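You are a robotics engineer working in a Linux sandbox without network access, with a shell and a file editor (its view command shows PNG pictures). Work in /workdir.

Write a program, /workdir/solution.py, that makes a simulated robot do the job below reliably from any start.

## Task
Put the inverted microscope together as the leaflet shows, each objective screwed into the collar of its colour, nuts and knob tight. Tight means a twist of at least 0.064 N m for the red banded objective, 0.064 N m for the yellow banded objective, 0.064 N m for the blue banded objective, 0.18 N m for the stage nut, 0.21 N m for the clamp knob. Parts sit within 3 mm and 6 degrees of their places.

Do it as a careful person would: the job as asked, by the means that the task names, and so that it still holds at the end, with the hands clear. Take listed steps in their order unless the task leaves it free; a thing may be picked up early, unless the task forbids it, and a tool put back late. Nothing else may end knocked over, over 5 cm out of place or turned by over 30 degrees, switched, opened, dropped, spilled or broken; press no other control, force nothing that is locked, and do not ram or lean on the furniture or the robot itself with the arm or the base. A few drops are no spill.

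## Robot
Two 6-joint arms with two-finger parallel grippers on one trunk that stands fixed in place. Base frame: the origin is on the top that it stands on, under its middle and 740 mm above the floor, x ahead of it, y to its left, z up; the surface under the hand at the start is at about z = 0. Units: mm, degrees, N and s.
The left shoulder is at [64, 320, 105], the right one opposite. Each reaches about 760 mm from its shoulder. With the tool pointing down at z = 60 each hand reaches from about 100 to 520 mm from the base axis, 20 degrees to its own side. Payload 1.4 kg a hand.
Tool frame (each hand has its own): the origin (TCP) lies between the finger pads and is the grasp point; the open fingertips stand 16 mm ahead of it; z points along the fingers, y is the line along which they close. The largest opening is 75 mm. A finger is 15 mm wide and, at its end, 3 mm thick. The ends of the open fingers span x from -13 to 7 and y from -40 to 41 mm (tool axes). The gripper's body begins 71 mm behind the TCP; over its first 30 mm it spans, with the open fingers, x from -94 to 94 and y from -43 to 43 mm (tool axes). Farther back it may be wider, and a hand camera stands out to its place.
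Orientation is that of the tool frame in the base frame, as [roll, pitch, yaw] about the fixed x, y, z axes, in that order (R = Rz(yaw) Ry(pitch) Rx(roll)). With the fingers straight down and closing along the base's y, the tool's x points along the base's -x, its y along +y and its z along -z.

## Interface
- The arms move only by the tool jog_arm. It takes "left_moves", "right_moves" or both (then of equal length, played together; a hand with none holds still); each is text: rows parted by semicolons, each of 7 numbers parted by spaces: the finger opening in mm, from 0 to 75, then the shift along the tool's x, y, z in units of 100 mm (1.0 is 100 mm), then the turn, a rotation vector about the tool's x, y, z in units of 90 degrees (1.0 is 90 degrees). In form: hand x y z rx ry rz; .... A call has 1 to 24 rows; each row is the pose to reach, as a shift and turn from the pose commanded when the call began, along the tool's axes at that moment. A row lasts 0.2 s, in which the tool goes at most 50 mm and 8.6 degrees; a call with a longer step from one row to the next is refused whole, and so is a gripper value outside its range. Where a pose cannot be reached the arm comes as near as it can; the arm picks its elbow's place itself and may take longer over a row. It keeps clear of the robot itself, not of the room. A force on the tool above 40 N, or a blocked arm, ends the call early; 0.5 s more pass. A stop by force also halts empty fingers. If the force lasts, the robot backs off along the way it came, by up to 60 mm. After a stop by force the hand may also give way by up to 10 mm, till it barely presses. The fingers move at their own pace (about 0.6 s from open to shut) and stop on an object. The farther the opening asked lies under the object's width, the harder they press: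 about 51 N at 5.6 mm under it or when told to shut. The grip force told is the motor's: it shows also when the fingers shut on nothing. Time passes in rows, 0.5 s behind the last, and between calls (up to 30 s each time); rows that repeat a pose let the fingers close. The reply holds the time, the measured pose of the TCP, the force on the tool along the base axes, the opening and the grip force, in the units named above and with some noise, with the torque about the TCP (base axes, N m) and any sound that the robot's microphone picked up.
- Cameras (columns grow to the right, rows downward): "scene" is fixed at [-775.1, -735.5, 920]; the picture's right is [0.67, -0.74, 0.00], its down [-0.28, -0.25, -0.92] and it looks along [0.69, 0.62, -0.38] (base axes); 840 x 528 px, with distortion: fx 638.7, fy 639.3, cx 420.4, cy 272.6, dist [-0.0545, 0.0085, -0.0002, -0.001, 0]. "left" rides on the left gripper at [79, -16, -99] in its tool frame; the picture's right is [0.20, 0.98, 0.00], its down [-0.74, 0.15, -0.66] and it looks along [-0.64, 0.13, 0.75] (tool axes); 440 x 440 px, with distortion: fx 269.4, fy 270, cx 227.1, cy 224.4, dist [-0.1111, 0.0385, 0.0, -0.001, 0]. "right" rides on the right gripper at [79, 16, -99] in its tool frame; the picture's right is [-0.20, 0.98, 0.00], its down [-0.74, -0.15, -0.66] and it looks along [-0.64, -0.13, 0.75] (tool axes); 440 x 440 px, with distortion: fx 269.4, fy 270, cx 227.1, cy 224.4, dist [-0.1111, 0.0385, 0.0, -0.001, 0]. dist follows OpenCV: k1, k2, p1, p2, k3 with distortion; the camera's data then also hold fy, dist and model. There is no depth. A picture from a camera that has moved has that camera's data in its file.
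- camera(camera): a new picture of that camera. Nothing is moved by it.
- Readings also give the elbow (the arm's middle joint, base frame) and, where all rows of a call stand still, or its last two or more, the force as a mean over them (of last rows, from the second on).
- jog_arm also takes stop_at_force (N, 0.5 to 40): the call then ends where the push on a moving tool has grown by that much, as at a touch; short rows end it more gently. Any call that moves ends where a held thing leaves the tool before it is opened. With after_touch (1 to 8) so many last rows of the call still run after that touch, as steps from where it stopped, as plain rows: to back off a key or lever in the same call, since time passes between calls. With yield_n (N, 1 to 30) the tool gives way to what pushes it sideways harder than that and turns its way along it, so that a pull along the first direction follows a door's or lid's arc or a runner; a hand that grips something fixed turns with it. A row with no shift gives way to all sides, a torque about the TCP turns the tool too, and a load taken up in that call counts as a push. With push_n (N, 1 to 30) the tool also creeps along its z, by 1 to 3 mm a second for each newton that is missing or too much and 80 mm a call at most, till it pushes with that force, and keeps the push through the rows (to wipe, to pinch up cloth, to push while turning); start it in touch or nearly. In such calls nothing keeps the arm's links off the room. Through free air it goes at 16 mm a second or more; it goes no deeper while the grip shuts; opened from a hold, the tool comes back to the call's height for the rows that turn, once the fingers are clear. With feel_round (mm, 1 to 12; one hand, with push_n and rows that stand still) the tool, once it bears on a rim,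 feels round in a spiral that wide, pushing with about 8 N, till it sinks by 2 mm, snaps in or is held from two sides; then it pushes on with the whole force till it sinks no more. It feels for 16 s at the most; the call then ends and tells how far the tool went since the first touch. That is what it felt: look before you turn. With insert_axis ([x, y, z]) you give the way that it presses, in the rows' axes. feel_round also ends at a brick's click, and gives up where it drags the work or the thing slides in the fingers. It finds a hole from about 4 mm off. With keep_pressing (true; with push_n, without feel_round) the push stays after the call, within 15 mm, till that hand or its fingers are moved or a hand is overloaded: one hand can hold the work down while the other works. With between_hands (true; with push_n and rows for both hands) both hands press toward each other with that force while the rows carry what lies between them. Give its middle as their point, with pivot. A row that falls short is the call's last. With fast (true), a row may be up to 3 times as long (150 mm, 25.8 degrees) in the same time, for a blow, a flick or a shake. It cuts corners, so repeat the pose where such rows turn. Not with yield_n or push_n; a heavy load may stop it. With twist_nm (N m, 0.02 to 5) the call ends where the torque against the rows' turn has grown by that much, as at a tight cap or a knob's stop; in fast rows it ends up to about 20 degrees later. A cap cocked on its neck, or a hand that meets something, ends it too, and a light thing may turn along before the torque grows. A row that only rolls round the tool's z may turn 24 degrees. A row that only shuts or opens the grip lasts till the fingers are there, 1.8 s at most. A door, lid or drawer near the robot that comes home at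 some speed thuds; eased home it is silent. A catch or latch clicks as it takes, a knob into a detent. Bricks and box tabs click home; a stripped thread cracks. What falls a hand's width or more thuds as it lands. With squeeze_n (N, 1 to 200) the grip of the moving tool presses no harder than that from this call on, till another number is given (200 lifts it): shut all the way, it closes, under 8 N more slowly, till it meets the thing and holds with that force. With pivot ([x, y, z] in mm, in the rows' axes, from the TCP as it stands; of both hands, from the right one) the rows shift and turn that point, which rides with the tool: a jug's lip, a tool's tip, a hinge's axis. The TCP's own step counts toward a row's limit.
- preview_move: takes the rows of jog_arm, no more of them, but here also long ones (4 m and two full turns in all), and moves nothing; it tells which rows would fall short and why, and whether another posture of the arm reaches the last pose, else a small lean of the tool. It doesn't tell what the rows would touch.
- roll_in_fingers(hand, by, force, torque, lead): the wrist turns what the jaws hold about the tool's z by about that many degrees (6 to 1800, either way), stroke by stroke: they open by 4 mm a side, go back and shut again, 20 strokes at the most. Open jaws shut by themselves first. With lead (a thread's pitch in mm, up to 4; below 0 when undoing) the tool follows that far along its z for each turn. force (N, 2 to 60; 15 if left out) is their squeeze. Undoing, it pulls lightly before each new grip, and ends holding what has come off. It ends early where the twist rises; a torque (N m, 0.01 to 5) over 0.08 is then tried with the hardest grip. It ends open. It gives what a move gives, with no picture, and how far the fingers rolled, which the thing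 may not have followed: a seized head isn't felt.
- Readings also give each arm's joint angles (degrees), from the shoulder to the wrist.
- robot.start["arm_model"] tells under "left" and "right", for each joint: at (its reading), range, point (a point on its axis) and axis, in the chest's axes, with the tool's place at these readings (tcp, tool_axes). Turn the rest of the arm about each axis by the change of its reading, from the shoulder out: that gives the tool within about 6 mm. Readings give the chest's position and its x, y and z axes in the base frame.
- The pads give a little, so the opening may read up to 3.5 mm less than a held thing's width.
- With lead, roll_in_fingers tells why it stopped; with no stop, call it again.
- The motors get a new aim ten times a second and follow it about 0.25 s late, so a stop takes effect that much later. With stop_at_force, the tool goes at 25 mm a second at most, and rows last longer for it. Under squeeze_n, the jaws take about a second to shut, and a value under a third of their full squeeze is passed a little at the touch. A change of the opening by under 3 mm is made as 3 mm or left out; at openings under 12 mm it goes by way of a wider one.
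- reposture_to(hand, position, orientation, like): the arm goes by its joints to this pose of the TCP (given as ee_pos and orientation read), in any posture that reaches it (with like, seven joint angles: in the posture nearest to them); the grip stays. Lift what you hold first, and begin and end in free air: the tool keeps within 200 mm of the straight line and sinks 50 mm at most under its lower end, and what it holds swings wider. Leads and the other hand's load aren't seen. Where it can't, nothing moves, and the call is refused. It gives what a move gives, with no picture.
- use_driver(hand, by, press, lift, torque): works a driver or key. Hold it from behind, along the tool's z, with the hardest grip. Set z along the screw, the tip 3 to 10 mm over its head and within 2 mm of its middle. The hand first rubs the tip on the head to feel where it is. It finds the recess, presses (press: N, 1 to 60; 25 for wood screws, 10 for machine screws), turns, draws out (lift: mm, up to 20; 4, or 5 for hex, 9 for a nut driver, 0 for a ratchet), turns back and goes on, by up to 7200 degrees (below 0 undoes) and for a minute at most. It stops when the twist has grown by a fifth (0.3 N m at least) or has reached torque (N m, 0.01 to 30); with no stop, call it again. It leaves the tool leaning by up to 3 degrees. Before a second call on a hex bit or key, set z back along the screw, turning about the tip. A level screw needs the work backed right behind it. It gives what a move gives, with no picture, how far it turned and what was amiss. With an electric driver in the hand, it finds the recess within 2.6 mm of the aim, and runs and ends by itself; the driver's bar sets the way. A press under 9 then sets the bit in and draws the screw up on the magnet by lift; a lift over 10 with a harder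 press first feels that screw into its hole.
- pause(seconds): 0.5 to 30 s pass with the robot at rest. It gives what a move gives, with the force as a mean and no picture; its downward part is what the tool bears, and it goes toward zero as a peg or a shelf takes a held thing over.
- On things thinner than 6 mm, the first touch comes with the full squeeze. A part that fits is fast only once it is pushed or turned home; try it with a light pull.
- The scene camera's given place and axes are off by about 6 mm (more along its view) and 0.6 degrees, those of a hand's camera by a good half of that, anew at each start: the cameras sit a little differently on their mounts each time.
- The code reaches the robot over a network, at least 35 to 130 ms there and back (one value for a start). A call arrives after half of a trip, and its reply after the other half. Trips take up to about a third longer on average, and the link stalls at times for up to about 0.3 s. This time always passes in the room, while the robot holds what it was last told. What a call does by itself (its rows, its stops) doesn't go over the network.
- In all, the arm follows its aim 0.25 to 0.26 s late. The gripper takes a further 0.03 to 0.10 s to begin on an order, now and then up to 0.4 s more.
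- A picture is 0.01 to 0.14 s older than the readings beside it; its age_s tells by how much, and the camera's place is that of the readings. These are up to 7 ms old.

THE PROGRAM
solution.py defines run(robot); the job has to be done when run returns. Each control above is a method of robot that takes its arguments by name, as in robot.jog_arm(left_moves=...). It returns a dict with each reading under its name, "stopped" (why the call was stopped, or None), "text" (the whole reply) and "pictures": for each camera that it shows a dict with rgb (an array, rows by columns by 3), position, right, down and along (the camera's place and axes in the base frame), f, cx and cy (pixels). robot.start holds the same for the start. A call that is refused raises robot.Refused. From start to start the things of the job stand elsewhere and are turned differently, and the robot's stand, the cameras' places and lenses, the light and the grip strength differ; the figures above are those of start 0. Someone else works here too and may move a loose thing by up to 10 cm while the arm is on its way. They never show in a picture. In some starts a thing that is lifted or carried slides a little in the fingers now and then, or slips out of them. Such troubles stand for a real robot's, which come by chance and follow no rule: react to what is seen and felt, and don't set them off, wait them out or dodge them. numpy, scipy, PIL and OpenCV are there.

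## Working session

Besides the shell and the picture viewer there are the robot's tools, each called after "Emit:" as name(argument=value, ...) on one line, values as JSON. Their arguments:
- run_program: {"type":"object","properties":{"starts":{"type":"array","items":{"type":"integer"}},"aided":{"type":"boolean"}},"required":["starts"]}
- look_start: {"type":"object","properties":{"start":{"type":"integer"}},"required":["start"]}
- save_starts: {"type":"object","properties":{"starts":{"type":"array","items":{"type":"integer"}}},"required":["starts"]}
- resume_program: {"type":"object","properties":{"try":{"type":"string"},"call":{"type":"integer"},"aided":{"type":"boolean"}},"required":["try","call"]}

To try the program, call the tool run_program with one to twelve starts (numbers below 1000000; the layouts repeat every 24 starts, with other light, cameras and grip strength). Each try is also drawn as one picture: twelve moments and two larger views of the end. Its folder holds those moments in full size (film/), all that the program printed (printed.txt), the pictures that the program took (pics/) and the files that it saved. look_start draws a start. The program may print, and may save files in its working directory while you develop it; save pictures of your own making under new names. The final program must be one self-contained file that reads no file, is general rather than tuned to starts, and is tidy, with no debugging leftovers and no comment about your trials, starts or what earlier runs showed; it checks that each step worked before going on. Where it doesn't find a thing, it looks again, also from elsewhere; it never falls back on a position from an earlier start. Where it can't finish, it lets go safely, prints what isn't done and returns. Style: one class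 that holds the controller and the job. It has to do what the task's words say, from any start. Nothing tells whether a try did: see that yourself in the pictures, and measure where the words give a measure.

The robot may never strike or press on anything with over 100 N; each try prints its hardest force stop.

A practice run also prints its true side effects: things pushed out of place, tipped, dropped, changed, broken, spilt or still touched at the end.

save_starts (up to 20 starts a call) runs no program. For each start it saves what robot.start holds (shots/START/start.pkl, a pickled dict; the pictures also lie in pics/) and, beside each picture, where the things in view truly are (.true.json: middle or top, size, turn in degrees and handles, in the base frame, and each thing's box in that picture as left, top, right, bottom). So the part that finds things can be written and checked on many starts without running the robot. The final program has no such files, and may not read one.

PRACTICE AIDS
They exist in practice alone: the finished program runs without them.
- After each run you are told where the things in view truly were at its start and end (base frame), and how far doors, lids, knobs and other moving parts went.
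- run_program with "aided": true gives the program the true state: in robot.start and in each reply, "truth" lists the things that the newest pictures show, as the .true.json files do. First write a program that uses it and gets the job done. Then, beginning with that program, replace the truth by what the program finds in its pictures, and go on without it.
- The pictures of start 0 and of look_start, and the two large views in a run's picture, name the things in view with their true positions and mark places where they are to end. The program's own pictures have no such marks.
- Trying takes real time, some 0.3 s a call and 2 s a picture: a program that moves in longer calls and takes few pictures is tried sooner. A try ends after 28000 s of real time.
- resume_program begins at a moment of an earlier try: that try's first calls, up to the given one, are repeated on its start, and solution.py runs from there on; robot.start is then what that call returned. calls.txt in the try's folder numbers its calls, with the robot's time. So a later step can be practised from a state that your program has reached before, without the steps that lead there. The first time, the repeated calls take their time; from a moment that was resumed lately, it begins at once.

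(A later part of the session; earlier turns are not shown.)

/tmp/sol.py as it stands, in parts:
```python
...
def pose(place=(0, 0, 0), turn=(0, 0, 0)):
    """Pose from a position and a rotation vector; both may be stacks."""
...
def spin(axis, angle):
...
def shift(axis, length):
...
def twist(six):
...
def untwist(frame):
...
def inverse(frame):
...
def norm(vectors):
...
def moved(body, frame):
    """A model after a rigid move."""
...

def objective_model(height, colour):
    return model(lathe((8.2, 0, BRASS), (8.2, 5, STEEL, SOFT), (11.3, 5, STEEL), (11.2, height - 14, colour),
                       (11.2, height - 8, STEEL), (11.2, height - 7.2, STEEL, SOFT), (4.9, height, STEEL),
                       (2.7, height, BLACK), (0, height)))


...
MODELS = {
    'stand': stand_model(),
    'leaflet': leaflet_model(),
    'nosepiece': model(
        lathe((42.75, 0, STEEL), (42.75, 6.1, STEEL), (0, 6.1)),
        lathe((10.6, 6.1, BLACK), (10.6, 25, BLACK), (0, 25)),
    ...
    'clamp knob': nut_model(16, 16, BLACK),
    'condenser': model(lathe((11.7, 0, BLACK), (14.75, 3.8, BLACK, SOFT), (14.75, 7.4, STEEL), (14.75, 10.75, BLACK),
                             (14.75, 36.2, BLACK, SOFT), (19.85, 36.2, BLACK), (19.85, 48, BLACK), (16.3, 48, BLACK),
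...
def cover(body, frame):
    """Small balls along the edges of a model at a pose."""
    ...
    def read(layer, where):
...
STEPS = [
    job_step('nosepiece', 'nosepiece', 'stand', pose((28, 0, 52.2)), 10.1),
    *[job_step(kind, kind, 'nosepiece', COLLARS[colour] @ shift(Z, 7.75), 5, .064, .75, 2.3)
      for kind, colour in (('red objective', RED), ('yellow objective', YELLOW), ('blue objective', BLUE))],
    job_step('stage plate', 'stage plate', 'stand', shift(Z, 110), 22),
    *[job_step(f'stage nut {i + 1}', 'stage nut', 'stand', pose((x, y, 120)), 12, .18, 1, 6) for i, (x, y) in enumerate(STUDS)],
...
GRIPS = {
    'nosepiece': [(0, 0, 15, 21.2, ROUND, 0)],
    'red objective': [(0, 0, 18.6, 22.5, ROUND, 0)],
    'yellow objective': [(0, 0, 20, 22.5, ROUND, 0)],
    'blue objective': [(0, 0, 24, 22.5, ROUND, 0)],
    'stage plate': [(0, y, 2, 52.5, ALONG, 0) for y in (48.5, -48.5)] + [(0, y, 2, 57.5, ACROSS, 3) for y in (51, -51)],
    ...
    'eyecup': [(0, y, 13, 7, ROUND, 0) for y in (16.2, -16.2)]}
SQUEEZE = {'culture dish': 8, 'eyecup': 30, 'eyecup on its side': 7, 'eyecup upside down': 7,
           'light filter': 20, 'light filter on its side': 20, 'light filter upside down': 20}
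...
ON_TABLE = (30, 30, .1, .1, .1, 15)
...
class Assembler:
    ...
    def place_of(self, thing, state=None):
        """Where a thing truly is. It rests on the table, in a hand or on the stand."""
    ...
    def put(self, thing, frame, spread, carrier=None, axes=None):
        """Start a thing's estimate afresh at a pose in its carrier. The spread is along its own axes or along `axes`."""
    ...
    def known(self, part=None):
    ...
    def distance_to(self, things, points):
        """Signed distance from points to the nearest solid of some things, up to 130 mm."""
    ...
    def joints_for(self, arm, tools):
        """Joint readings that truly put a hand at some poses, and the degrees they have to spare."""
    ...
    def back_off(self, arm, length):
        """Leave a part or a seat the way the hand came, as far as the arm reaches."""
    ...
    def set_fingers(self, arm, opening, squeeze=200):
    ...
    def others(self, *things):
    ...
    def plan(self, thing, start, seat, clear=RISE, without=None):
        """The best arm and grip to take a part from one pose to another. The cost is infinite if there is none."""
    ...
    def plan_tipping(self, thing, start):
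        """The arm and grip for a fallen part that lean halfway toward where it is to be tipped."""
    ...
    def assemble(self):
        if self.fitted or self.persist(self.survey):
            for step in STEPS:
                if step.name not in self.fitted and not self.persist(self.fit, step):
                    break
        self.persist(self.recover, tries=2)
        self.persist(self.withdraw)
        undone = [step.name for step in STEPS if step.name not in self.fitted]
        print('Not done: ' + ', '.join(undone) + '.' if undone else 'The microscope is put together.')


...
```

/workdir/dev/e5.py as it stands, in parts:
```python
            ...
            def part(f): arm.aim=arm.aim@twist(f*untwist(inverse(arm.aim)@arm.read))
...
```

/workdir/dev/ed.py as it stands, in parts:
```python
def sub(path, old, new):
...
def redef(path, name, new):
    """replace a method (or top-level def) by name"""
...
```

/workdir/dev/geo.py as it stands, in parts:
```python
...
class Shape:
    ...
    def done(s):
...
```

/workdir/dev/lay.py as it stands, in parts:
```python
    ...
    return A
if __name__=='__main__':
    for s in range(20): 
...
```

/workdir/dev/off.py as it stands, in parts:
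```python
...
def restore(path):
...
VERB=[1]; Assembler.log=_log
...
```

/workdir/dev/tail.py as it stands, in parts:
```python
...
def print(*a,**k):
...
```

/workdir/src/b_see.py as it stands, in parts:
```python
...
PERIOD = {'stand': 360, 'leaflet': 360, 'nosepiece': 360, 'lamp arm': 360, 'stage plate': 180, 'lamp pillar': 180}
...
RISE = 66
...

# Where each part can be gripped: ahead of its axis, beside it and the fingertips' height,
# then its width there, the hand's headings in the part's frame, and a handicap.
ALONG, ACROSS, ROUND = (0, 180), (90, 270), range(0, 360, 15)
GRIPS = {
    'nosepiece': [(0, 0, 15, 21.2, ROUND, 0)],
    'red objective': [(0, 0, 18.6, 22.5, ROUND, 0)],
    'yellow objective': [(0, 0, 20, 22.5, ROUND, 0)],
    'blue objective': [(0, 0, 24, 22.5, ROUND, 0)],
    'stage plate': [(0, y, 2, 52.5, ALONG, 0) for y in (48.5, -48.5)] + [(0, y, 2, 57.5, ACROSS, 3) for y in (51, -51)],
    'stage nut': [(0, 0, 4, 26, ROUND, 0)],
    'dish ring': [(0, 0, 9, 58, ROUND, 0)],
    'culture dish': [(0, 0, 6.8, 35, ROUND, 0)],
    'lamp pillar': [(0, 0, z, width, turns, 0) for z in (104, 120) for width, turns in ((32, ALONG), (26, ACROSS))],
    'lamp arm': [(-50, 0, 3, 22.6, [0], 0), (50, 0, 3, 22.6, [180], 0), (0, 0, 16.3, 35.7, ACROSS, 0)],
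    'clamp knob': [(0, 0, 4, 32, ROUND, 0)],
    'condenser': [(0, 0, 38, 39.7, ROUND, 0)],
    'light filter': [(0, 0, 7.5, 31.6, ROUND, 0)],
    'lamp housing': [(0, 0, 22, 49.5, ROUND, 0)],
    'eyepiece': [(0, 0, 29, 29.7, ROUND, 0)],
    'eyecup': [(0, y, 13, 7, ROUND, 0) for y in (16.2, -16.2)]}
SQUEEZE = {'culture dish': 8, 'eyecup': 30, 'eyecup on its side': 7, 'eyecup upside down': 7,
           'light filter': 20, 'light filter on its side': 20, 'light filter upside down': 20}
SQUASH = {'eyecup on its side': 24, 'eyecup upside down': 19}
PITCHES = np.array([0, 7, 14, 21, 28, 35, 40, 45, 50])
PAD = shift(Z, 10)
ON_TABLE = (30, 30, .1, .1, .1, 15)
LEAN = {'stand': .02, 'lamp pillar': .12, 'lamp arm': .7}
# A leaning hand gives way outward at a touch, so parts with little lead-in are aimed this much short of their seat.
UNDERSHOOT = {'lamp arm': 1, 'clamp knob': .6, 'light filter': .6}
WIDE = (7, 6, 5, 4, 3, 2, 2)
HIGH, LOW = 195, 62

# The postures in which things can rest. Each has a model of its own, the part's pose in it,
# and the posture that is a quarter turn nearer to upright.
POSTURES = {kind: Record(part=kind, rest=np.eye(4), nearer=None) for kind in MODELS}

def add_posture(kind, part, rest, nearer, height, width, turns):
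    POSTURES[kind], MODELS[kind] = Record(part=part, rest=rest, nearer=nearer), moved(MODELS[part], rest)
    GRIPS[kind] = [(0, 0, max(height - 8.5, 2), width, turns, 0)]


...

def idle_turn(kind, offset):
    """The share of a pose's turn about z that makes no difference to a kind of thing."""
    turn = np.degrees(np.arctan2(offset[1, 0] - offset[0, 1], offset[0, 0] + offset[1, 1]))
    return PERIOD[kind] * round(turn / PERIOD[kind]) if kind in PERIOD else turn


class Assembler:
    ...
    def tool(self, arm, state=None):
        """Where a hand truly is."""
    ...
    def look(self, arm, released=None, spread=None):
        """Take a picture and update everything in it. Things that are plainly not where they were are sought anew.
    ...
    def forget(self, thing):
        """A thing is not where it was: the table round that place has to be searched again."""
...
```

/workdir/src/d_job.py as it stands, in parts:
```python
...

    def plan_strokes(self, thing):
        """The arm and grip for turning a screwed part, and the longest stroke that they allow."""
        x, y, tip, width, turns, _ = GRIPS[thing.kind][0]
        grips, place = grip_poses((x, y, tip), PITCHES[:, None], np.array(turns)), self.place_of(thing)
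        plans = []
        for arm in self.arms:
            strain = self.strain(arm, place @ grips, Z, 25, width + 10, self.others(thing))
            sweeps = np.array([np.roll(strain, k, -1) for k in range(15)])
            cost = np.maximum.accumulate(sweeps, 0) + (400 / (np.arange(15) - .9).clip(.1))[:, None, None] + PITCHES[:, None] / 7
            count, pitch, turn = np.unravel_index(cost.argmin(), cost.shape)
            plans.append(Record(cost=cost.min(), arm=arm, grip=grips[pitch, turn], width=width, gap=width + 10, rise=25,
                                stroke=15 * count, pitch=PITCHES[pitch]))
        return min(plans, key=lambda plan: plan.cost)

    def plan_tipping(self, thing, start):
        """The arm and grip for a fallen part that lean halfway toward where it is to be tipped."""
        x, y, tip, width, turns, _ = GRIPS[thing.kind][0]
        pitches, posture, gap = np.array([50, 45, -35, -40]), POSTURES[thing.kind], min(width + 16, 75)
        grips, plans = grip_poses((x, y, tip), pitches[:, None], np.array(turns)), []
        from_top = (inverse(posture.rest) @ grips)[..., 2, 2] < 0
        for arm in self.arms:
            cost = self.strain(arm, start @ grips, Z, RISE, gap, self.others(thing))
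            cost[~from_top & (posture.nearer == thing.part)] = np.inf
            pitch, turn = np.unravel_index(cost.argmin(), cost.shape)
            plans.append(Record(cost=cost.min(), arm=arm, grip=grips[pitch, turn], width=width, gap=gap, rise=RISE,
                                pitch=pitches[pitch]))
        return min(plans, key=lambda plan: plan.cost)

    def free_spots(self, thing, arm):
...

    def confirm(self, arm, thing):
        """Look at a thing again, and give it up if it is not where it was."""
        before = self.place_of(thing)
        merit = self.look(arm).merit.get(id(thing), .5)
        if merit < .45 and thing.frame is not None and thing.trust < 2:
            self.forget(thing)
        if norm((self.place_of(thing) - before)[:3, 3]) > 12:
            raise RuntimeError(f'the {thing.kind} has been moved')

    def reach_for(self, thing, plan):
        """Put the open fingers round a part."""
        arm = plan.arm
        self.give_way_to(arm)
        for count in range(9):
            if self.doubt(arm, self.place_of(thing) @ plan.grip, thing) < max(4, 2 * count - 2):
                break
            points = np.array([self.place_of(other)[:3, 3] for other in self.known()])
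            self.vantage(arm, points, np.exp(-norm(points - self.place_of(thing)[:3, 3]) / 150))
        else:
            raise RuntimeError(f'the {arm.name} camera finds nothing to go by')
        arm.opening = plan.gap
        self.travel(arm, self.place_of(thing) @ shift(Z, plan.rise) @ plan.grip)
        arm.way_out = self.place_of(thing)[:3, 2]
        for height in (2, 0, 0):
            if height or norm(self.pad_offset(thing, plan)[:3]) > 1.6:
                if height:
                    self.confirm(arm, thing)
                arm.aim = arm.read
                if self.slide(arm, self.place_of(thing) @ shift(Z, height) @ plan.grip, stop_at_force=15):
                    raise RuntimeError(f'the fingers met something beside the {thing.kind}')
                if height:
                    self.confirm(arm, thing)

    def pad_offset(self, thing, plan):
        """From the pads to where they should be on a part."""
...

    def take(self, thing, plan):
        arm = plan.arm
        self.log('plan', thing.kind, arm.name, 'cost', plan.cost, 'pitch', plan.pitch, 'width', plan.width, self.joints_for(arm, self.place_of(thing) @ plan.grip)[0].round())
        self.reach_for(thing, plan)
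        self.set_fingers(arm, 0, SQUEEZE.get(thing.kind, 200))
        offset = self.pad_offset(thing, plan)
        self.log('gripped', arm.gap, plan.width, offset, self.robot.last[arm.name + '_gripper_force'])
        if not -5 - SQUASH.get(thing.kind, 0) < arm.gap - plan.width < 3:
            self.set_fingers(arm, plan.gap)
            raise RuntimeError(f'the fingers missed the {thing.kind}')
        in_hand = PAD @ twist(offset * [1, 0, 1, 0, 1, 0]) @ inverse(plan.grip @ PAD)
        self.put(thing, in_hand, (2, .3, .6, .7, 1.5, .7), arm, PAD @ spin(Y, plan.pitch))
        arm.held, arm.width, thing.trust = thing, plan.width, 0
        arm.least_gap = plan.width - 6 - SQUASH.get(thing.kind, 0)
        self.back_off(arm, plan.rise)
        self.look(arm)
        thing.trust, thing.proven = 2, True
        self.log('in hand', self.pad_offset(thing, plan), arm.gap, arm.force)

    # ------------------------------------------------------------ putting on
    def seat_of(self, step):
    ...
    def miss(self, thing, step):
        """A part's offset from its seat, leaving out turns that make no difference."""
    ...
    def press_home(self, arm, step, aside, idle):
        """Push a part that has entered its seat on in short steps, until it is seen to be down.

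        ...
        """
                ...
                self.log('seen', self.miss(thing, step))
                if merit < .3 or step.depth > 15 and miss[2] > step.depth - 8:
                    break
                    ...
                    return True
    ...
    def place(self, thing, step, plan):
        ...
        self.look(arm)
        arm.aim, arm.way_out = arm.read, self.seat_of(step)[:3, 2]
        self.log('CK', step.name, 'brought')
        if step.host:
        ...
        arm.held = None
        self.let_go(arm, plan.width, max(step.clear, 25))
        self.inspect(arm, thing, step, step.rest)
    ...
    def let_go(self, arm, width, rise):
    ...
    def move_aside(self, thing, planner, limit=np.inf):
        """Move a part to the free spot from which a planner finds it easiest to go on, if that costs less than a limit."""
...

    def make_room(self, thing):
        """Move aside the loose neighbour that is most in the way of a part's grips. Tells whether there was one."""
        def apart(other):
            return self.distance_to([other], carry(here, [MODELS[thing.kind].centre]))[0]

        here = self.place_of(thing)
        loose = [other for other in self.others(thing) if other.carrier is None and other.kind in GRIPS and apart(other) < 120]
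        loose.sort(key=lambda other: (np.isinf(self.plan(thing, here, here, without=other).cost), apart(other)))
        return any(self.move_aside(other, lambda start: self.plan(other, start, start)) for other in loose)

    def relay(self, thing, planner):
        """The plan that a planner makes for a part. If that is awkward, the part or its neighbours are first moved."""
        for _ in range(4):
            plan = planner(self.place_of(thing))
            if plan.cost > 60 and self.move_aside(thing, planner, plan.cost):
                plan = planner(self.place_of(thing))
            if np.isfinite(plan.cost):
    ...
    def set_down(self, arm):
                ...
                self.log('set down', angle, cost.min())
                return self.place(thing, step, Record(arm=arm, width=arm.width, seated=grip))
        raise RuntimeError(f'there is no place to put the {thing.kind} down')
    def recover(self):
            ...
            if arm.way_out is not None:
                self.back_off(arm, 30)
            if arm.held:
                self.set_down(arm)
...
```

```bash
cd /workdir; python3 dev/ov.py 040_start30 15 39 41 45 cols=2 s=.7; awk -F'[][ ]' '$2>=33 && $2<=46' runs/040_start30/log.txt | cut -c1-220; awk -F'[][ ]' '$2>=15 && $2<=35' runs/040_start30/log.txt | grep travel | cut -c1-220
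```

```text
[33 100s] look left 129/152 s1 plate95 dish66 filter57
[33 100s] travel left [[-71.  33.  66.  71. -14.  60.] [-63.  36.  63.  74. -39.  82.]] 1 [38.01 27.42] 20
[35 103s] look left 87/91 s1 plate93 filter77
[35 103s] CK survey
[35 103s] plan nosepiece left cost 15.82 pitch 0 width 21.2 [ 57.   7. 119.  54.   2.  63.]
[35 103s] travel left [[-63.  37.  62.  75. -38.  83.] [-63.  32.  62.  73. -39.  82.] [ -3.  -0.  79.  72. -19.  78.] [ 57.   3. 107.  69.   2.  62.]] 70 [26.82 40.83] 20
[39 114s] look left 469/545 s12 nosepiece79 yellow65 blue72 ring78 eyepiece22 eyepiece75 eyecup88
[41 119s] look left 431/495 s6 nosepiece76 yellow72 blue73 eyepiece32 eyecup88
[43 122s] gripped 20.9 21.2 [ 0.11 -0.24 -1.15 -0.01 -0.55 -0.11] 51.3
[45 124s] look left 471/533 s9 nosepiece76 yellow65 blue75 ring79 knob78 eyepiece22 eyepiece73 eyecup88
[45 124s] forget eyepiece
[45 124s] FOUND eyepiece 0.67 [345.29 755.97   0.01] []
[45 124s] in hand [-0.63 -0.06 -1.36 -0.4  -1.13  0.2 ] 20.9 [ 0.7  0.2 -2. ]
[45 124s] travel left [[ 56.   4. 108.  68.   3.  62.] [ 39. -16. 101.  76.  12.  56.] [  1. -18. 106.  82.   3.  14.] [-12.  -7. 115.  73.   1.  -7.]] 202 [20.01 19.22] 20
[15 44s] travel left [[ 48.  -4.  83.  81.   6. -10.] [-57. -12.  92.  76.   8. -17.]] 1 [43.06 32.79] 20
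[17 52s] travel left [[-58. -11.  92.  76.   8. -17.] [-55.   0.  83.  73. -13.  29.]] 1 [32.09 30.14] 20
[19 59s] travel left [[-55.   0.  82.  73. -12.  29.] [-48.   8.  74.  73. -13.  27.]] 1 [32.28 33.27] 20
[21 64s] travel left [[-47.   8.  74.  73. -13.  27.] [-69. -32. 126.  77. -13.  57.]] 1 [45. 45.] 20
[23 68s] travel left [[-69. -31. 126.  76. -13.  57.] [ 31. -27. 101.  78.  -3.  18.] [ 64. -21. 126.  65.  14. -47.]] 87 [45.   30.84] 20
[26 81s] travel left [[ 64. -22. 126.  65.  14. -46.] [ 30.  19.  73.  73. -10.  39.]] 1 [32.24 45.  ] 20
[28 89s] travel left [[ 30.  19.  73.  72. -10.  39.] [-19.  19.  81.  69. -18.  62.]] 1 [45. 45.] 20
[30 94s] travel left [[-19.  19.  80.  70. -18.  62.] [-57.  27.  68.  71. -14.  54.] [-70.  34.  65.  72. -14.  60.]] 3 [45.  40.8] 20
[33 100s] travel left [[-71.  33.  66.  71. -14.  60.] [-63.  36.  63.  74. -39.  82.]] 1 [38.01 27.42] 20
[35 103s] travel left [[-63.  37.  62.  75. -38.  83.] [-63.  32.  62.  73. -39.  82.] [ -3.  -0.  79.  72. -19.  78.] [ 57.   3. 107.  69.   2.  62.]] 70 [26.82 40.83] 20
```

View /workdir/v/a.png

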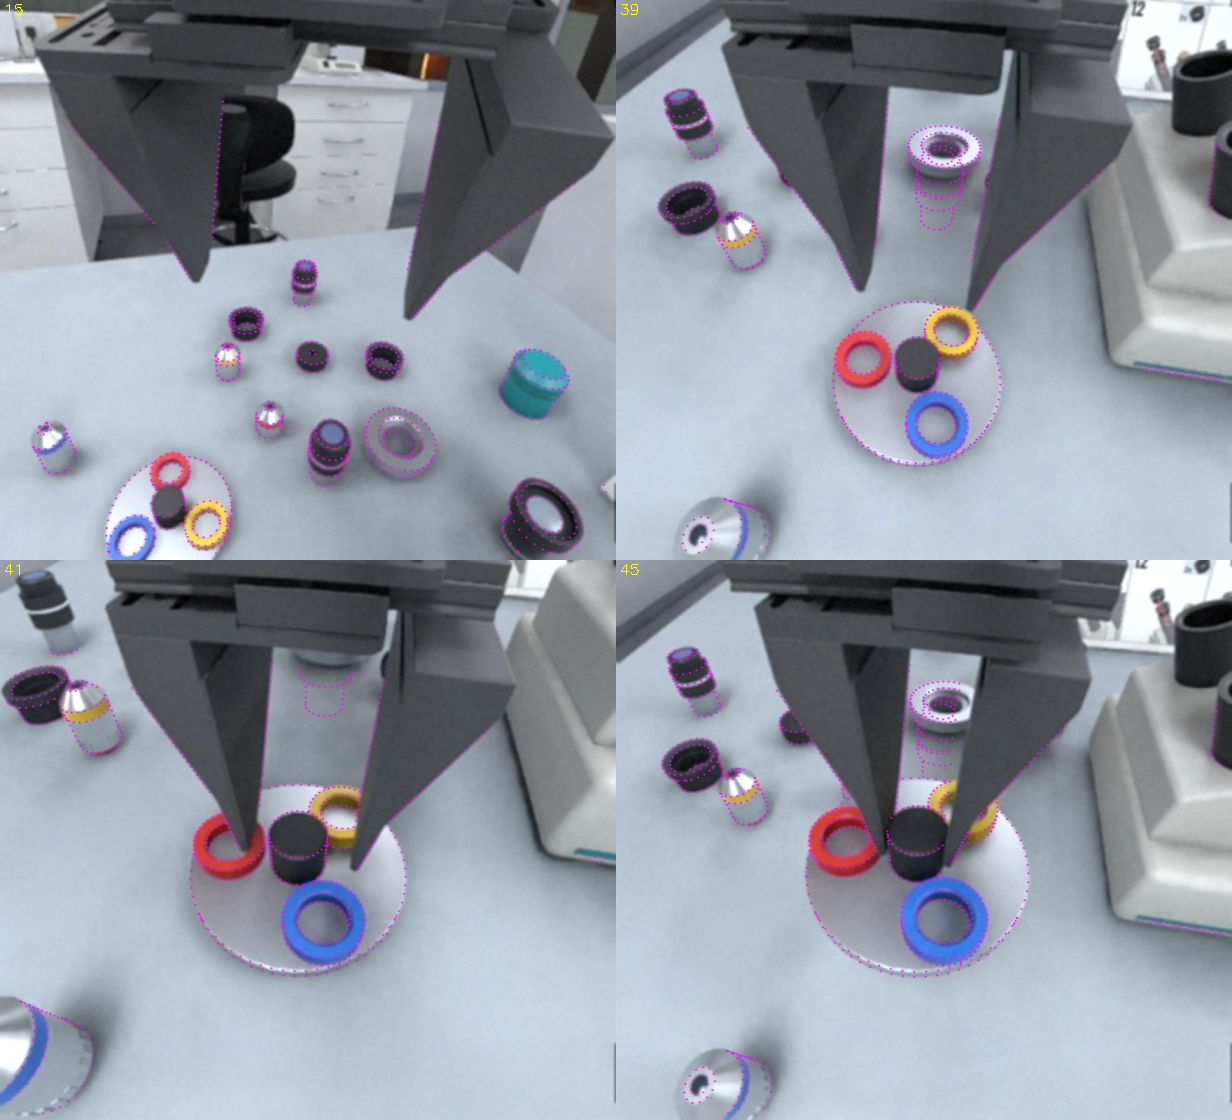

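```bash
cd /workdir/dev; cp -r ../src ../src_040; cat > mc.py <<'E'
from off import *
import re
VERB[0]=0
def cases(N,seed=1,kinds=('objective','eyepiece','condenser','housing','pillar','eyecup','knob','nut','filter'),w=(6,4,1,1,1.5,1,.3,.5,.3)):
    rng=np.random.default_rng(seed); runs=[d for d in sorted(glob.glob('/workdir/runs/035_*')+glob.glob('/workdir/runs/040_*')) if 'put together' in open(d+'/log.txt').read()]
    out=[]
    while len(out)<N:
        d=rng.choice(runs); done=re.findall(r'\[(\d+) \d+s\] CK (.*) done',open(d+'/log.txt').read()); k=rng.choice(kinds,p=np.array(w)/sum(w))
        i=rng.choice([i for i,s in enumerate(STEPS) if k in s.kind]); ck=f'{d}/ck/{done[i-1][0]}.pkl'; A=restore(ck)
        c=[t for t in A.known(STEPS[i].kind) if t.carrier is None and t.kind==t.part]
        if not c: continue
        th=c[rng.integers(len(c))]; p=A.place_of(th)[:3,3]*[1,1,0]; th.kind=th.part+' on its side'; yaw=rng.uniform(0,360); dr=spin(Z,rng.uniform(0,360))[:3,0]; F=None
        for s in np.arange(0,rng.uniform(10,130),2):
            G=pose(p+dr*s,yaw*Z); pts=cover(MODELS[th.kind],G)[:,:3]
            if A.distance_to(A.others(th),pts).min()<1 or norm(pts[:,:2]).min()<60 or min(norm((pts-a.base[:3,3])[:,:2]).min() for a in A.arms)<70: break
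            F=G
        if F is not None: out.append((ck,[j for j,t in enumerate(A.things) if t is th][0],th.kind,F))
    return out
def load(c):
    A=restore(c[0]); th=A.things[c[1]]; th.kind=c[2]; A.put(th,c[3],ON_TABLE); return A,th
if __name__=='__main__':
    C=cases(400); pickle.dump(C,open('mc.pkl','wb')); res=[]; t=time.time()
    for c in C:
        A,th=load(c); F=c[3]; g0=GRIPS[th.kind]; r=[A.plan_tipping(th,F).cost, A.plan(th,F,F).cost]
        x,y,tip,w,_,_=g0[0]; L=2*MODELS[th.part].centre[2]; xm=MODELS[th.kind].centre[0]
        for g in ([(0,-xm,tip,L,[90],0),(0,xm,tip,L,[270],0)] if L<60 else g0, [(0,0,tip,w+10,(-25,25,155,205),0)]):
            GRIPS[th.kind]=g; r.append(A.plan(th,F,F).cost if np.isinf(r[:2]).all() else 0)
        GRIPS[th.kind]=g0; res.append(r)
    R=np.isfinite(res); pickle.dump(R,open('mcr.pkl','wb'))
    print(time.time()-t,'tip',R[:,0].mean(),'+across',R[:,:2].any(1).mean(),'+ends',R[:,:3].any(1).mean(),'+skew',R[:,[0,1,3]].any(1).mean(),'all',R.any(1).mean())
E
python3 mc.py
```

```text
14.802080392837524 tip 0.32 +across 0.7625 +ends 0.93 +skew 0.8725 all 0.9575
```

```bash
cd /workdir/dev; cat > mc2.py <<'E'
from mc import *
C=pickle.load(open('mc.pkl','rb')); R=pickle.load(open('mcr.pkl','rb'))
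for c,r in zip(C,R):
    if r[:3].any(): continue
    A,th=load(c); F=c[3]; g0=GRIPS[th.kind]; x,y,tip,w,_,_=g0[0]; L=2*MODELS[th.part].centre[2]; xm=MODELS[th.kind].centre[0]
    ends=[(0,-xm,tip,L,[90],0),(0,xm,tip,L,[270],0)] if L<60 else []
    pts=cover(MODELS[th.kind],F)[:,:3]; near=sorted((round(A.distance_to([o],pts).min()),o.kind) for o in A.others(th))[:2]
    b=F[:3,3]-A.arms[0].base[:3,3]; hd=np.degrees(np.arctan2(b[1],b[0])); out=[]
    GRIPS[th.kind]=g0+ends
    P=sol.PITCHES; sol.PITCHES=np.array([-7,-14,-21,-28,-35]); out.append(A.plan(th,F,F).cost); sol.PITCHES=np.array([55,60,65]); out.append(A.plan(th,F,F).cost); sol.PITCHES=P
    o=A.others; A.others=lambda *t:[k for k in o(*t) if k.carrier is not None or k.kind in('stand','leaflet')]; out.append(A.plan(th,F,F).cost)
    A.others=lambda *t:[]; out.append(A.plan(th,F,F).cost); GRIPS[th.kind]=g0
    print(th.part[:12].ljust(12),F[:2,3].round(),'reach',round(norm(b)),'rel',round((untwist(F)[5]-hd+90)%180-90),near,'skew',int(r[3]),'neg/steep/noloose/free',np.isfinite(out)*1)
E
python3 mc2.py
```

```text
lamp housing [470. 649.] reach 538 rel -27 [(3, 'eyepiece'), (33, 'eyecup')] skew 1 neg/steep/noloose/free [0 0 1 1]
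lamp housing [529. 624.] reach 570 rel -20 [(5, 'eyepiece'), (57, 'eyecup')] skew 1 neg/steep/noloose/free [0 0 1 1]
lamp housing [575. 650.] reach 622 rel -25 [(2, 'eyepiece'), (71, 'eyepiece')] skew 0 neg/steep/noloose/free [0 0 1 1]
eyepiece     [477. 605.] reach 517 rel -75 [(19, 'eyecup'), (63, 'eyepiece')] skew 1 neg/steep/noloose/free [0 0 1 1]
eyepiece     [503. 623.] reach 548 rel -65 [(46, 'eyecup'), (91, 'eyepiece')] skew 1 neg/steep/noloose/free [0 0 1 1]
lamp housing [454. 669.] reach 540 rel 4 [(2, 'eyecup'), (31, 'eyepiece')] skew 0 neg/steep/noloose/free [0 0 1 1]
eyepiece     [642. 703.] reach 708 rel -5 [(130, 'blue objective'), (130, 'clamp knob')] skew 0 neg/steep/noloose/free [0 0 0 0]
clamp knob   [435. 672.] reach 528 rel 18 [(8, 'eyepiece'), (85, 'lamp housing')] skew 0 neg/steep/noloose/free [1 0 1 1]
stage nut    [410. 178.] reach 371 rel 23 [(1, 'stand'), (59, 'nosepiece')] skew 0 neg/steep/noloose/free [0 0 0 1]
eyepiece     [560. 530.] reach 550 rel -83 [(30, 'leaflet'), (130, 'blue objective')] skew 1 neg/steep/noloose/free [0 0 0 1]
condenser    [420. 462.] reach 394 rel 23 [(1, 'stand'), (52, 'leaflet')] skew 0 neg/steep/noloose/free [0 0 0 1]
condenser    [540. 552.] reach 542 rel 68 [(3, 'lamp housing'), (59, 'eyepiece')] skew 0 neg/steep/noloose/free [0 0 1 1]
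eyepiece     [582. 710.] reach 664 rel -54 [(130, 'blue objective'), (130, 'clamp knob')] skew 0 neg/steep/noloose/free [0 0 0 0]
eyepiece     [553. 544.] reach 550 rel 40 [(3, 'leaflet'), (96, 'eyecup')] skew 0 neg/steep/noloose/free [0 0 0 1]
condenser    [487. 516.] reach 479 rel 79 [(1, 'leaflet'), (34, 'lamp housing')] skew 1 neg/steep/noloose/free [0 0 0 1]
lamp housing [596. 529.] reach 583 rel -11 [(8, 'leaflet'), (70, 'eyepiece')] skew 0 neg/steep/noloose/free [0 0 0 1]
lamp housing [651. 567.] reach 649 rel -37 [(98, 'leaflet'), (130, 'blue objective')] skew 1 neg/steep/noloose/free [0 0 0 0]
eyepiece     [526. 757.] reach 653 rel -55 [(130, 'blue objective'), (130, 'clamp knob')] skew 0 neg/steep/noloose/free [0 0 0 0]
condenser    [518. 486.] reach 494 rel -42 [(1, 'leaflet'), (81, 'lamp housing')] skew 0 neg/steep/noloose/free [0 0 0 1]
eyepiece     [612. 708.] reach 686 rel 35 [(130, 'blue objective'), (130, 'clamp knob')] skew 0 neg/steep/noloose/free [0 0 0 0]
eyepiece     [506. 791.] reach 664 rel 73 [(89, 'eyecup'), (130, 'blue objective')] skew 0 neg/steep/noloose/free [0 0 0 0]
eyepiece     [430. 707.] reach 550 rel -74 [(3, 'eyecup'), (65, 'eyepiece')] skew 1 neg/steep/noloose/free [0 0 1 1]
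eyepiece     [496. 698.] reach 590 rel -16 [(66, 'eyecup'), (86, 'eyecup')] skew 1 neg/steep/noloose/free [0 0 1 1]
light filter [  99. -175.] reach 476 rel 75 [(130, 'blue objective'), (130, 'clamp knob')] skew 0 neg/steep/noloose/free [0 0 0 0]
lamp housing [449. 669.] reach 536 rel 81 [(1, 'eyecup'), (40, 'eyecup')] skew 1 neg/steep/noloose/free [0 0 1 1]
eyepiece     [623. 759.] reach 726 rel -77 [(130, 'blue objective'), (130, 'clamp knob')] skew 0 neg/steep/noloose/free [0 0 0 0]
eyepiece     [578. 732.] reach 674 rel -8 [(130, 'blue objective'), (130, 'clamp knob')] skew 0 neg/steep/noloose/free [0 0 0 0]
eyepiece     [351. 485.] reach 344 rel 74 [(19, 'stand'), (86, 'eyepiece')] skew 1 neg/steep/noloose/free [1 0 0 1]
```

```bash
cd /workdir/dev; python3 - <<'E'
from ed import *
import re
s=open('../src/b_see.py').read()
a=s.index("# Where each part can be gripped"); b=s.index("PITCHES = ")
s=s[:a]+'''ALONG, ACROSS, ROUND = (0, 180), (90, 270), range(0, 360, 15)


def grip_at(tip, width, turns=ROUND, ahead=0., aside=0., handicap=0, skew=0, squeeze=200, squash=0):
    """A grip: the fingertips' height, the part's width there, the hand's headings and its offset from the part's axis.

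    With a skew the fingers come down that much out of line, and turn the part as they close.
    """
    return Record(place=(ahead, aside, tip), tip=tip, width=width, turns=np.array(turns), handicap=handicap, skew=skew,
                  squeeze=squeeze, squash=squash, gap=min(width + 16 + .6 * abs(skew), 75))


GRIPS = {
    'nosepiece': [grip_at(15, 21.2)],
    'red objective': [grip_at(18.6, 22.5)],
    'yellow objective': [grip_at(20, 22.5)],
    'blue objective': [grip_at(24, 22.5)],
    'stage plate': [grip_at(2, 52.5, ALONG, aside=y) for y in (48.5, -48.5)]
                   + [grip_at(2, 57.5, ACROSS, aside=y, handicap=3) for y in (51, -51)],
    'stage nut': [grip_at(4, 26)],
    'dish ring': [grip_at(9, 58)],
    'culture dish': [grip_at(6.8, 35, squeeze=8)],
    'lamp pillar': [grip_at(z, width, turns) for z in (104, 120) for width, turns in ((32, ALONG), (26, ACROSS))],
    'lamp arm': [grip_at(3, 22.6, [0], -50), grip_at(3, 22.6, [180], 50), grip_at(16.3, 35.7, ACROSS)],
    'clamp knob': [grip_at(4, 32)],
    'condenser': [grip_at(38, 39.7)],
    'light filter': [grip_at(7.5, 31.6, squeeze=20)],
    'lamp housing': [grip_at(22, 49.5)],
    'eyepiece': [grip_at(29, 29.7)],
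    'eyecup': [grip_at(13, 7, aside=y, squeeze=30) for y in (16.2, -16.2)]}
'''+s[b:]
a=s.index("def add_posture"); b=s.index("def idle_turn")
s=s[:a]+'''def add_posture(kind, part, rest, nearer):
    POSTURES[kind], MODELS[kind] = Record(part=part, rest=rest, nearer=nearer), moved(MODELS[part], rest)


def on_its_side(part, along, height, width, slant=0., roll=0, **softness):
    """A lying part is gripped some way along its axis, which is at some height there and may slant; or by its ends."""
    kind, tip, half = part + (' on its edge' if roll else ' on its side'), max(height - 8.5, 2), MODELS[part].centre[2]
    add_posture(kind, part, shift(Z, height) @ spin(Y, slant - 90) @ pose(-along * Z, roll * Z), part)
    GRIPS[kind] = [grip_at(tip, width, ALONG, skew=skew, handicap=1.2 * abs(skew), **softness) for skew in (0, 25, -25)]
    if half < 30:
        GRIPS[kind] += [grip_at(tip, 2 * half, [90 * side], aside=side * (half - along), handicap=20, squeeze=20)
                        for side in (1, -1)]
    PERIOD[kind] = 360


def upside_down(part, height, width, **softness):
    add_posture(part + ' upside down', part, shift(Z, 2 * MODELS[part].centre[2]) @ spin(Y, 180), part + ' on its side')
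    GRIPS[part + ' upside down'] = [grip_at(max(height - 8.5, 2), width, **softness)]


on_its_side('red objective', 19, 11.3, 22.5)
on_its_side('yellow objective', 22, 11.3, 22.5)
on_its_side('blue objective', 26, 11.3, 22.5)
on_its_side('stage nut', 11, 13, 26)
on_its_side('dish ring', 13, 29, 58)
on_its_side('clamp knob', 12, 16, 32)
on_its_side('lamp pillar', 112, 13, 32)
on_its_side('lamp pillar', 112, 16, 26, roll=90)
on_its_side('condenser', 42, 20.5, 39.7, 8.9)
on_its_side('light filter', 11, 15.8, 31.6, squeeze=20)
on_its_side('lamp housing', 32, 24.8, 49.5)
on_its_side('eyepiece', 36, 14.9, 29.7)
on_its_side('eyecup', 17, 19.2, 38, 10.2, squeeze=7, squash=24)
upside_down('stage nut', 10.5, 26)
upside_down('dish ring', 10.5, 58)
upside_down('clamp knob', 11, 32)
upside_down('condenser', 30, 29.5)
upside_down('light filter', 11, 31.6, squeeze=20)
upside_down('lamp housing', 30, 49.5)
upside_down('eyepiece', 24, 29.7)
upside_down('eyecup', 17, 32.8, squeeze=7, squash=19)


def grip_poses(style, pitches):
    """Hand poses for a grip, by lean about the fingers' closing line and by heading."""
    pitch = pitches[:, None]
    lowest = 5.5 * np.cos(np.radians(pitch)) + 6.6 * np.sin(np.radians(abs(pitch)))
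    return spin(Z, style.turns) @ pose(style.place) @ shift(Z, lowest) @ spin(Y, 180 - pitch) @ inverse(PAD)


'''+s[b:]
open('../src/b_see.py','w').write(s)

redef('d','plan','''
    def plan(self, thing, start, seat, clear=RISE, without=()):
        """The best arm and grip to take a part from one pose to another. The cost is infinite if there is none."""
        others, period, top = self.others(thing, *without), PERIOD.get(thing.kind), 2 * MODELS[thing.kind].centre[2]
        seats = seat @ spin(Z, np.arange(0, 360, period or 15))
        plans = []
        for arm in self.arms:
            for style in GRIPS[thing.kind]:
                grips, skew, rise = grip_poses(style, PITCHES), spin(Z, style.skew), max(RISE, top + 15 - style.tip)
                taking = self.strain(arm, start @ skew @ grips, start[:3, 2], rise, style.gap, others)
                tools = seats @ grips[:, :None if period else 1, None]
                giving = self.strain(arm, tools, seat[:3, 2], clear, min(style.width + 10, 75), others)
                cost = taking[..., None] + giving + PITCHES[:, None, None] / 7 + style.handicap
                pitch, turn, which = np.unravel_index(cost.argmin(), cost.shape)
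                plans.append(Record(cost=cost.min(), arm=arm, style=style, grip=skew @ grips[pitch, turn], gap=style.gap,
                                    rise=rise, pitch=PITCHES[pitch],
                                    seated=inverse(seat) @ tools[pitch, turn if period else 0, which]))
        return min(plans, key=lambda plan: plan.cost)
''')
redef('d','plan_strokes','''
    def plan_strokes(self, thing):
        """The arm and grip for turning a screwed part, and the longest stroke that they allow."""
        style, plans = GRIPS[thing.kind][0], []
        grips, gap = grip_poses(style, PITCHES), style.width + 10
        for arm in self.arms:
            strain = self.strain(arm, self.place_of(thing) @ grips, Z, 25, gap, self.others(thing))
            sweeps = np.maximum.accumulate([np.roll(strain, k, -1) for k in range(15)], 0)
            cost = sweeps + (400 / (np.arange(15) - .9).clip(.1))[:, None, None] + PITCHES[:, None] / 7
            count, pitch, turn = np.unravel_index(cost.argmin(), cost.shape)
            plans.append(Record(cost=cost.min(), arm=arm, style=style, grip=grips[pitch, turn], gap=gap, rise=25,
                                pitch=PITCHES[pitch], stroke=15 * count))
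        return min(plans, key=lambda plan: plan.cost)
''')
redef('d','plan_tipping','''
    def plan_tipping(self, thing, start):
        """The arm and grip for a fallen part that lean halfway toward where it is to be tipped."""
        style, pitches, posture = GRIPS[thing.kind][0], np.array([50, 45, -35, -40]), POSTURES[thing.kind]
        grips, plans = grip_poses(style, pitches), []
        from_top = (inverse(posture.rest) @ grips)[..., 2, 2] < 0
        for arm in self.arms:
            cost = self.strain(arm, start @ grips, Z, RISE, style.gap, self.others(thing))
            cost[~from_top & (posture.nearer == thing.part)] = np.inf
            pitch, turn = np.unravel_index(cost.argmin(), cost.shape)
            plans.append(Record(cost=cost.min(), arm=arm, style=style, grip=grips[pitch, turn], gap=style.gap, rise=RISE,
                                pitch=pitches[pitch]))
        return min(plans, key=lambda plan: plan.cost)
''')
redef('d','confirm','''
    def confirm(self, arm, thing):
        """Look at a thing again, and give it up if it is not where it was."""
        kind, before = thing.kind, self.place_of(thing)
        merit = self.look(arm).merit.get(id(thing), .5)
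        if merit < (.45 if thing.carrier is None else .25) and thing.frame is not None and thing.trust < 2:
            self.forget(thing)
        change = untwist(inverse(before) @ self.place_of(thing))
        if thing.kind != kind or norm(change[:3]) > 12 or norm(change[3:]) > 10:
            raise RuntimeError(f'the {kind} has been moved')
''')
sub('d',"""        arm.way_out = self.place_of(thing)[:3, 2]
""","""        arm.entry, arm.way_out = self.tool(arm), self.place_of(thing)[:3, 2]
""")
sub('d',"""        arm.aim, arm.way_out = arm.read, self.seat_of(step)[:3, 2]
""","""        arm.aim, arm.entry, arm.way_out = arm.read, self.tool(arm), self.seat_of(step)[:3, 2]
""")
sub('d',"""                self.back_off(arm, 30)
""","""                self.back_off(arm, 10 + max((arm.entry - self.tool(arm))[:3, 3] @ arm.way_out, 10))
""")
redef('d','take','''
    def take(self, thing, plan):
        arm, style = plan.arm, plan.style
        self.log('plan', thing.kind, arm.name, 'cost', plan.cost, 'pitch', plan.pitch, 'width', style.width, 'skew', style.skew, self.joints_for(arm, self.place_of(thing) @ plan.grip)[0].round())
        self.reach_for(thing, plan)
        self.set_fingers(arm, 0, style.squeeze)
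        offset = self.pad_offset(thing, plan)
        self.log('gripped', arm.gap, style.width, offset, self.robot.last[arm.name + '_gripper_force'])
        if not -5 - style.squash < arm.gap - style.width < 3:
            self.set_fingers(arm, plan.gap)
            raise RuntimeError(f'the fingers missed the {thing.kind}')
        in_hand = PAD @ twist(offset * [1, 0, 1, 0, 1, 0]) @ inverse(plan.grip @ PAD) @ spin(Z, style.skew)
        self.put(thing, in_hand, (2, .3, .6, .7, 1.5, .7), arm, PAD @ spin(Y, plan.pitch))
        arm.held, arm.width, arm.least_gap, thing.trust = thing, style.width, style.width - 6 - style.squash, 0
        self.back_off(arm, plan.rise)
        self.look(arm)
        thing.trust, thing.proven = 2, True
        self.log('in hand', self.pad_offset(thing, plan), arm.gap, arm.force)
''')
sub('d',"self.let_go(arm, plan.width, max(step.clear, 25))","self.let_go(arm, arm.width, max(step.clear, 25))")
sub('d',"Record(arm=arm, width=arm.width, seated=grip)","Record(arm=arm, seated=grip)")
sub('d',"""        arm = plan.arm
        self.reach_for(thing, plan)
        height =""","""        arm, width = plan.arm, plan.style.width
        self.reach_for(thing, plan)
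        height =""")
s=open('../src/d_job.py').read(); s=s.replace('plan.width','width'); open('../src/d_job.py','w').write(s)
sub('d',"""                if merit < .3 or step.depth > 15 and miss[2] > step.depth - 8:""","""                if merit < .3 or norm(miss[:2]) > 4.5 or step.depth > 15 and miss[2] > step.depth - 8:""")
redef('d','make_room','''
    def make_room(self, thing):
        """Move aside a loose neighbour that is in the way of a part's grips. Tells whether there was one."""
        def onward(other):
            return lambda start: self.plan(other, start, start) if norm((start - here)[:3, 3]) > 150 else Record(cost=np.inf)

        here = self.place_of(thing)
        loose = [other for other in self.others(thing) if other.carrier is None and other.kind in GRIPS]
        plan = self.plan(thing, here, here, without=loose)
        if np.isinf(plan.cost):
            return False
        near = [other for other in loose if norm((self.place_of(other) - here)[:3, 3]) < 250]
        alone = [other for other in near if np.isfinite(self.plan(thing, here, here, without=[other]).cost)]
        jointly = [other for other in near if np.isinf(self.strain(plan.arm, (here @ plan.grip)[None], Z, plan.rise, plan.gap, [other]))]
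        return any(self.move_aside(other, onward(other)) for other in alone + jointly)
''')
E
grep -n "SQUEEZE\|SQUASH\|plan.width\|grip_poses" ../src/*.py; grep -h " seen \[" ../runs/035_*/log.txt ../runs/040_*/log.txt | grep -v "   seen" | python3 -c "
import sys,re,numpy as np
V=np.array([[float(x) for x in re.findall(r'seen \[([^]]*)\]',l)[0].split()] for l in sys.stdin]); r=np.hypot(V[:,0],V[:,1]); print(len(r),np.percentile(r,[50,90,99]),np.sort(r)[-14:].round(1))"
```

```text
../src/b_see.py:128:def grip_poses(style, pitches):
../src/d_job.py:25:                grips, skew, rise = grip_poses(style, PITCHES), spin(Z, style.skew), max(RISE, top + 15 - style.tip)
../src/d_job.py:39:        grips, gap = grip_poses(style, PITCHES), style.width + 10
../src/d_job.py:52:        grips, plans = grip_poses(style, pitches), []
467 [0.65787537 2.10158703 4.60779534] [3.2 3.3 3.6 3.6 3.7 4.1 4.1 4.5 4.6 4.7 4.8 6.1 7.4 9.9]
```

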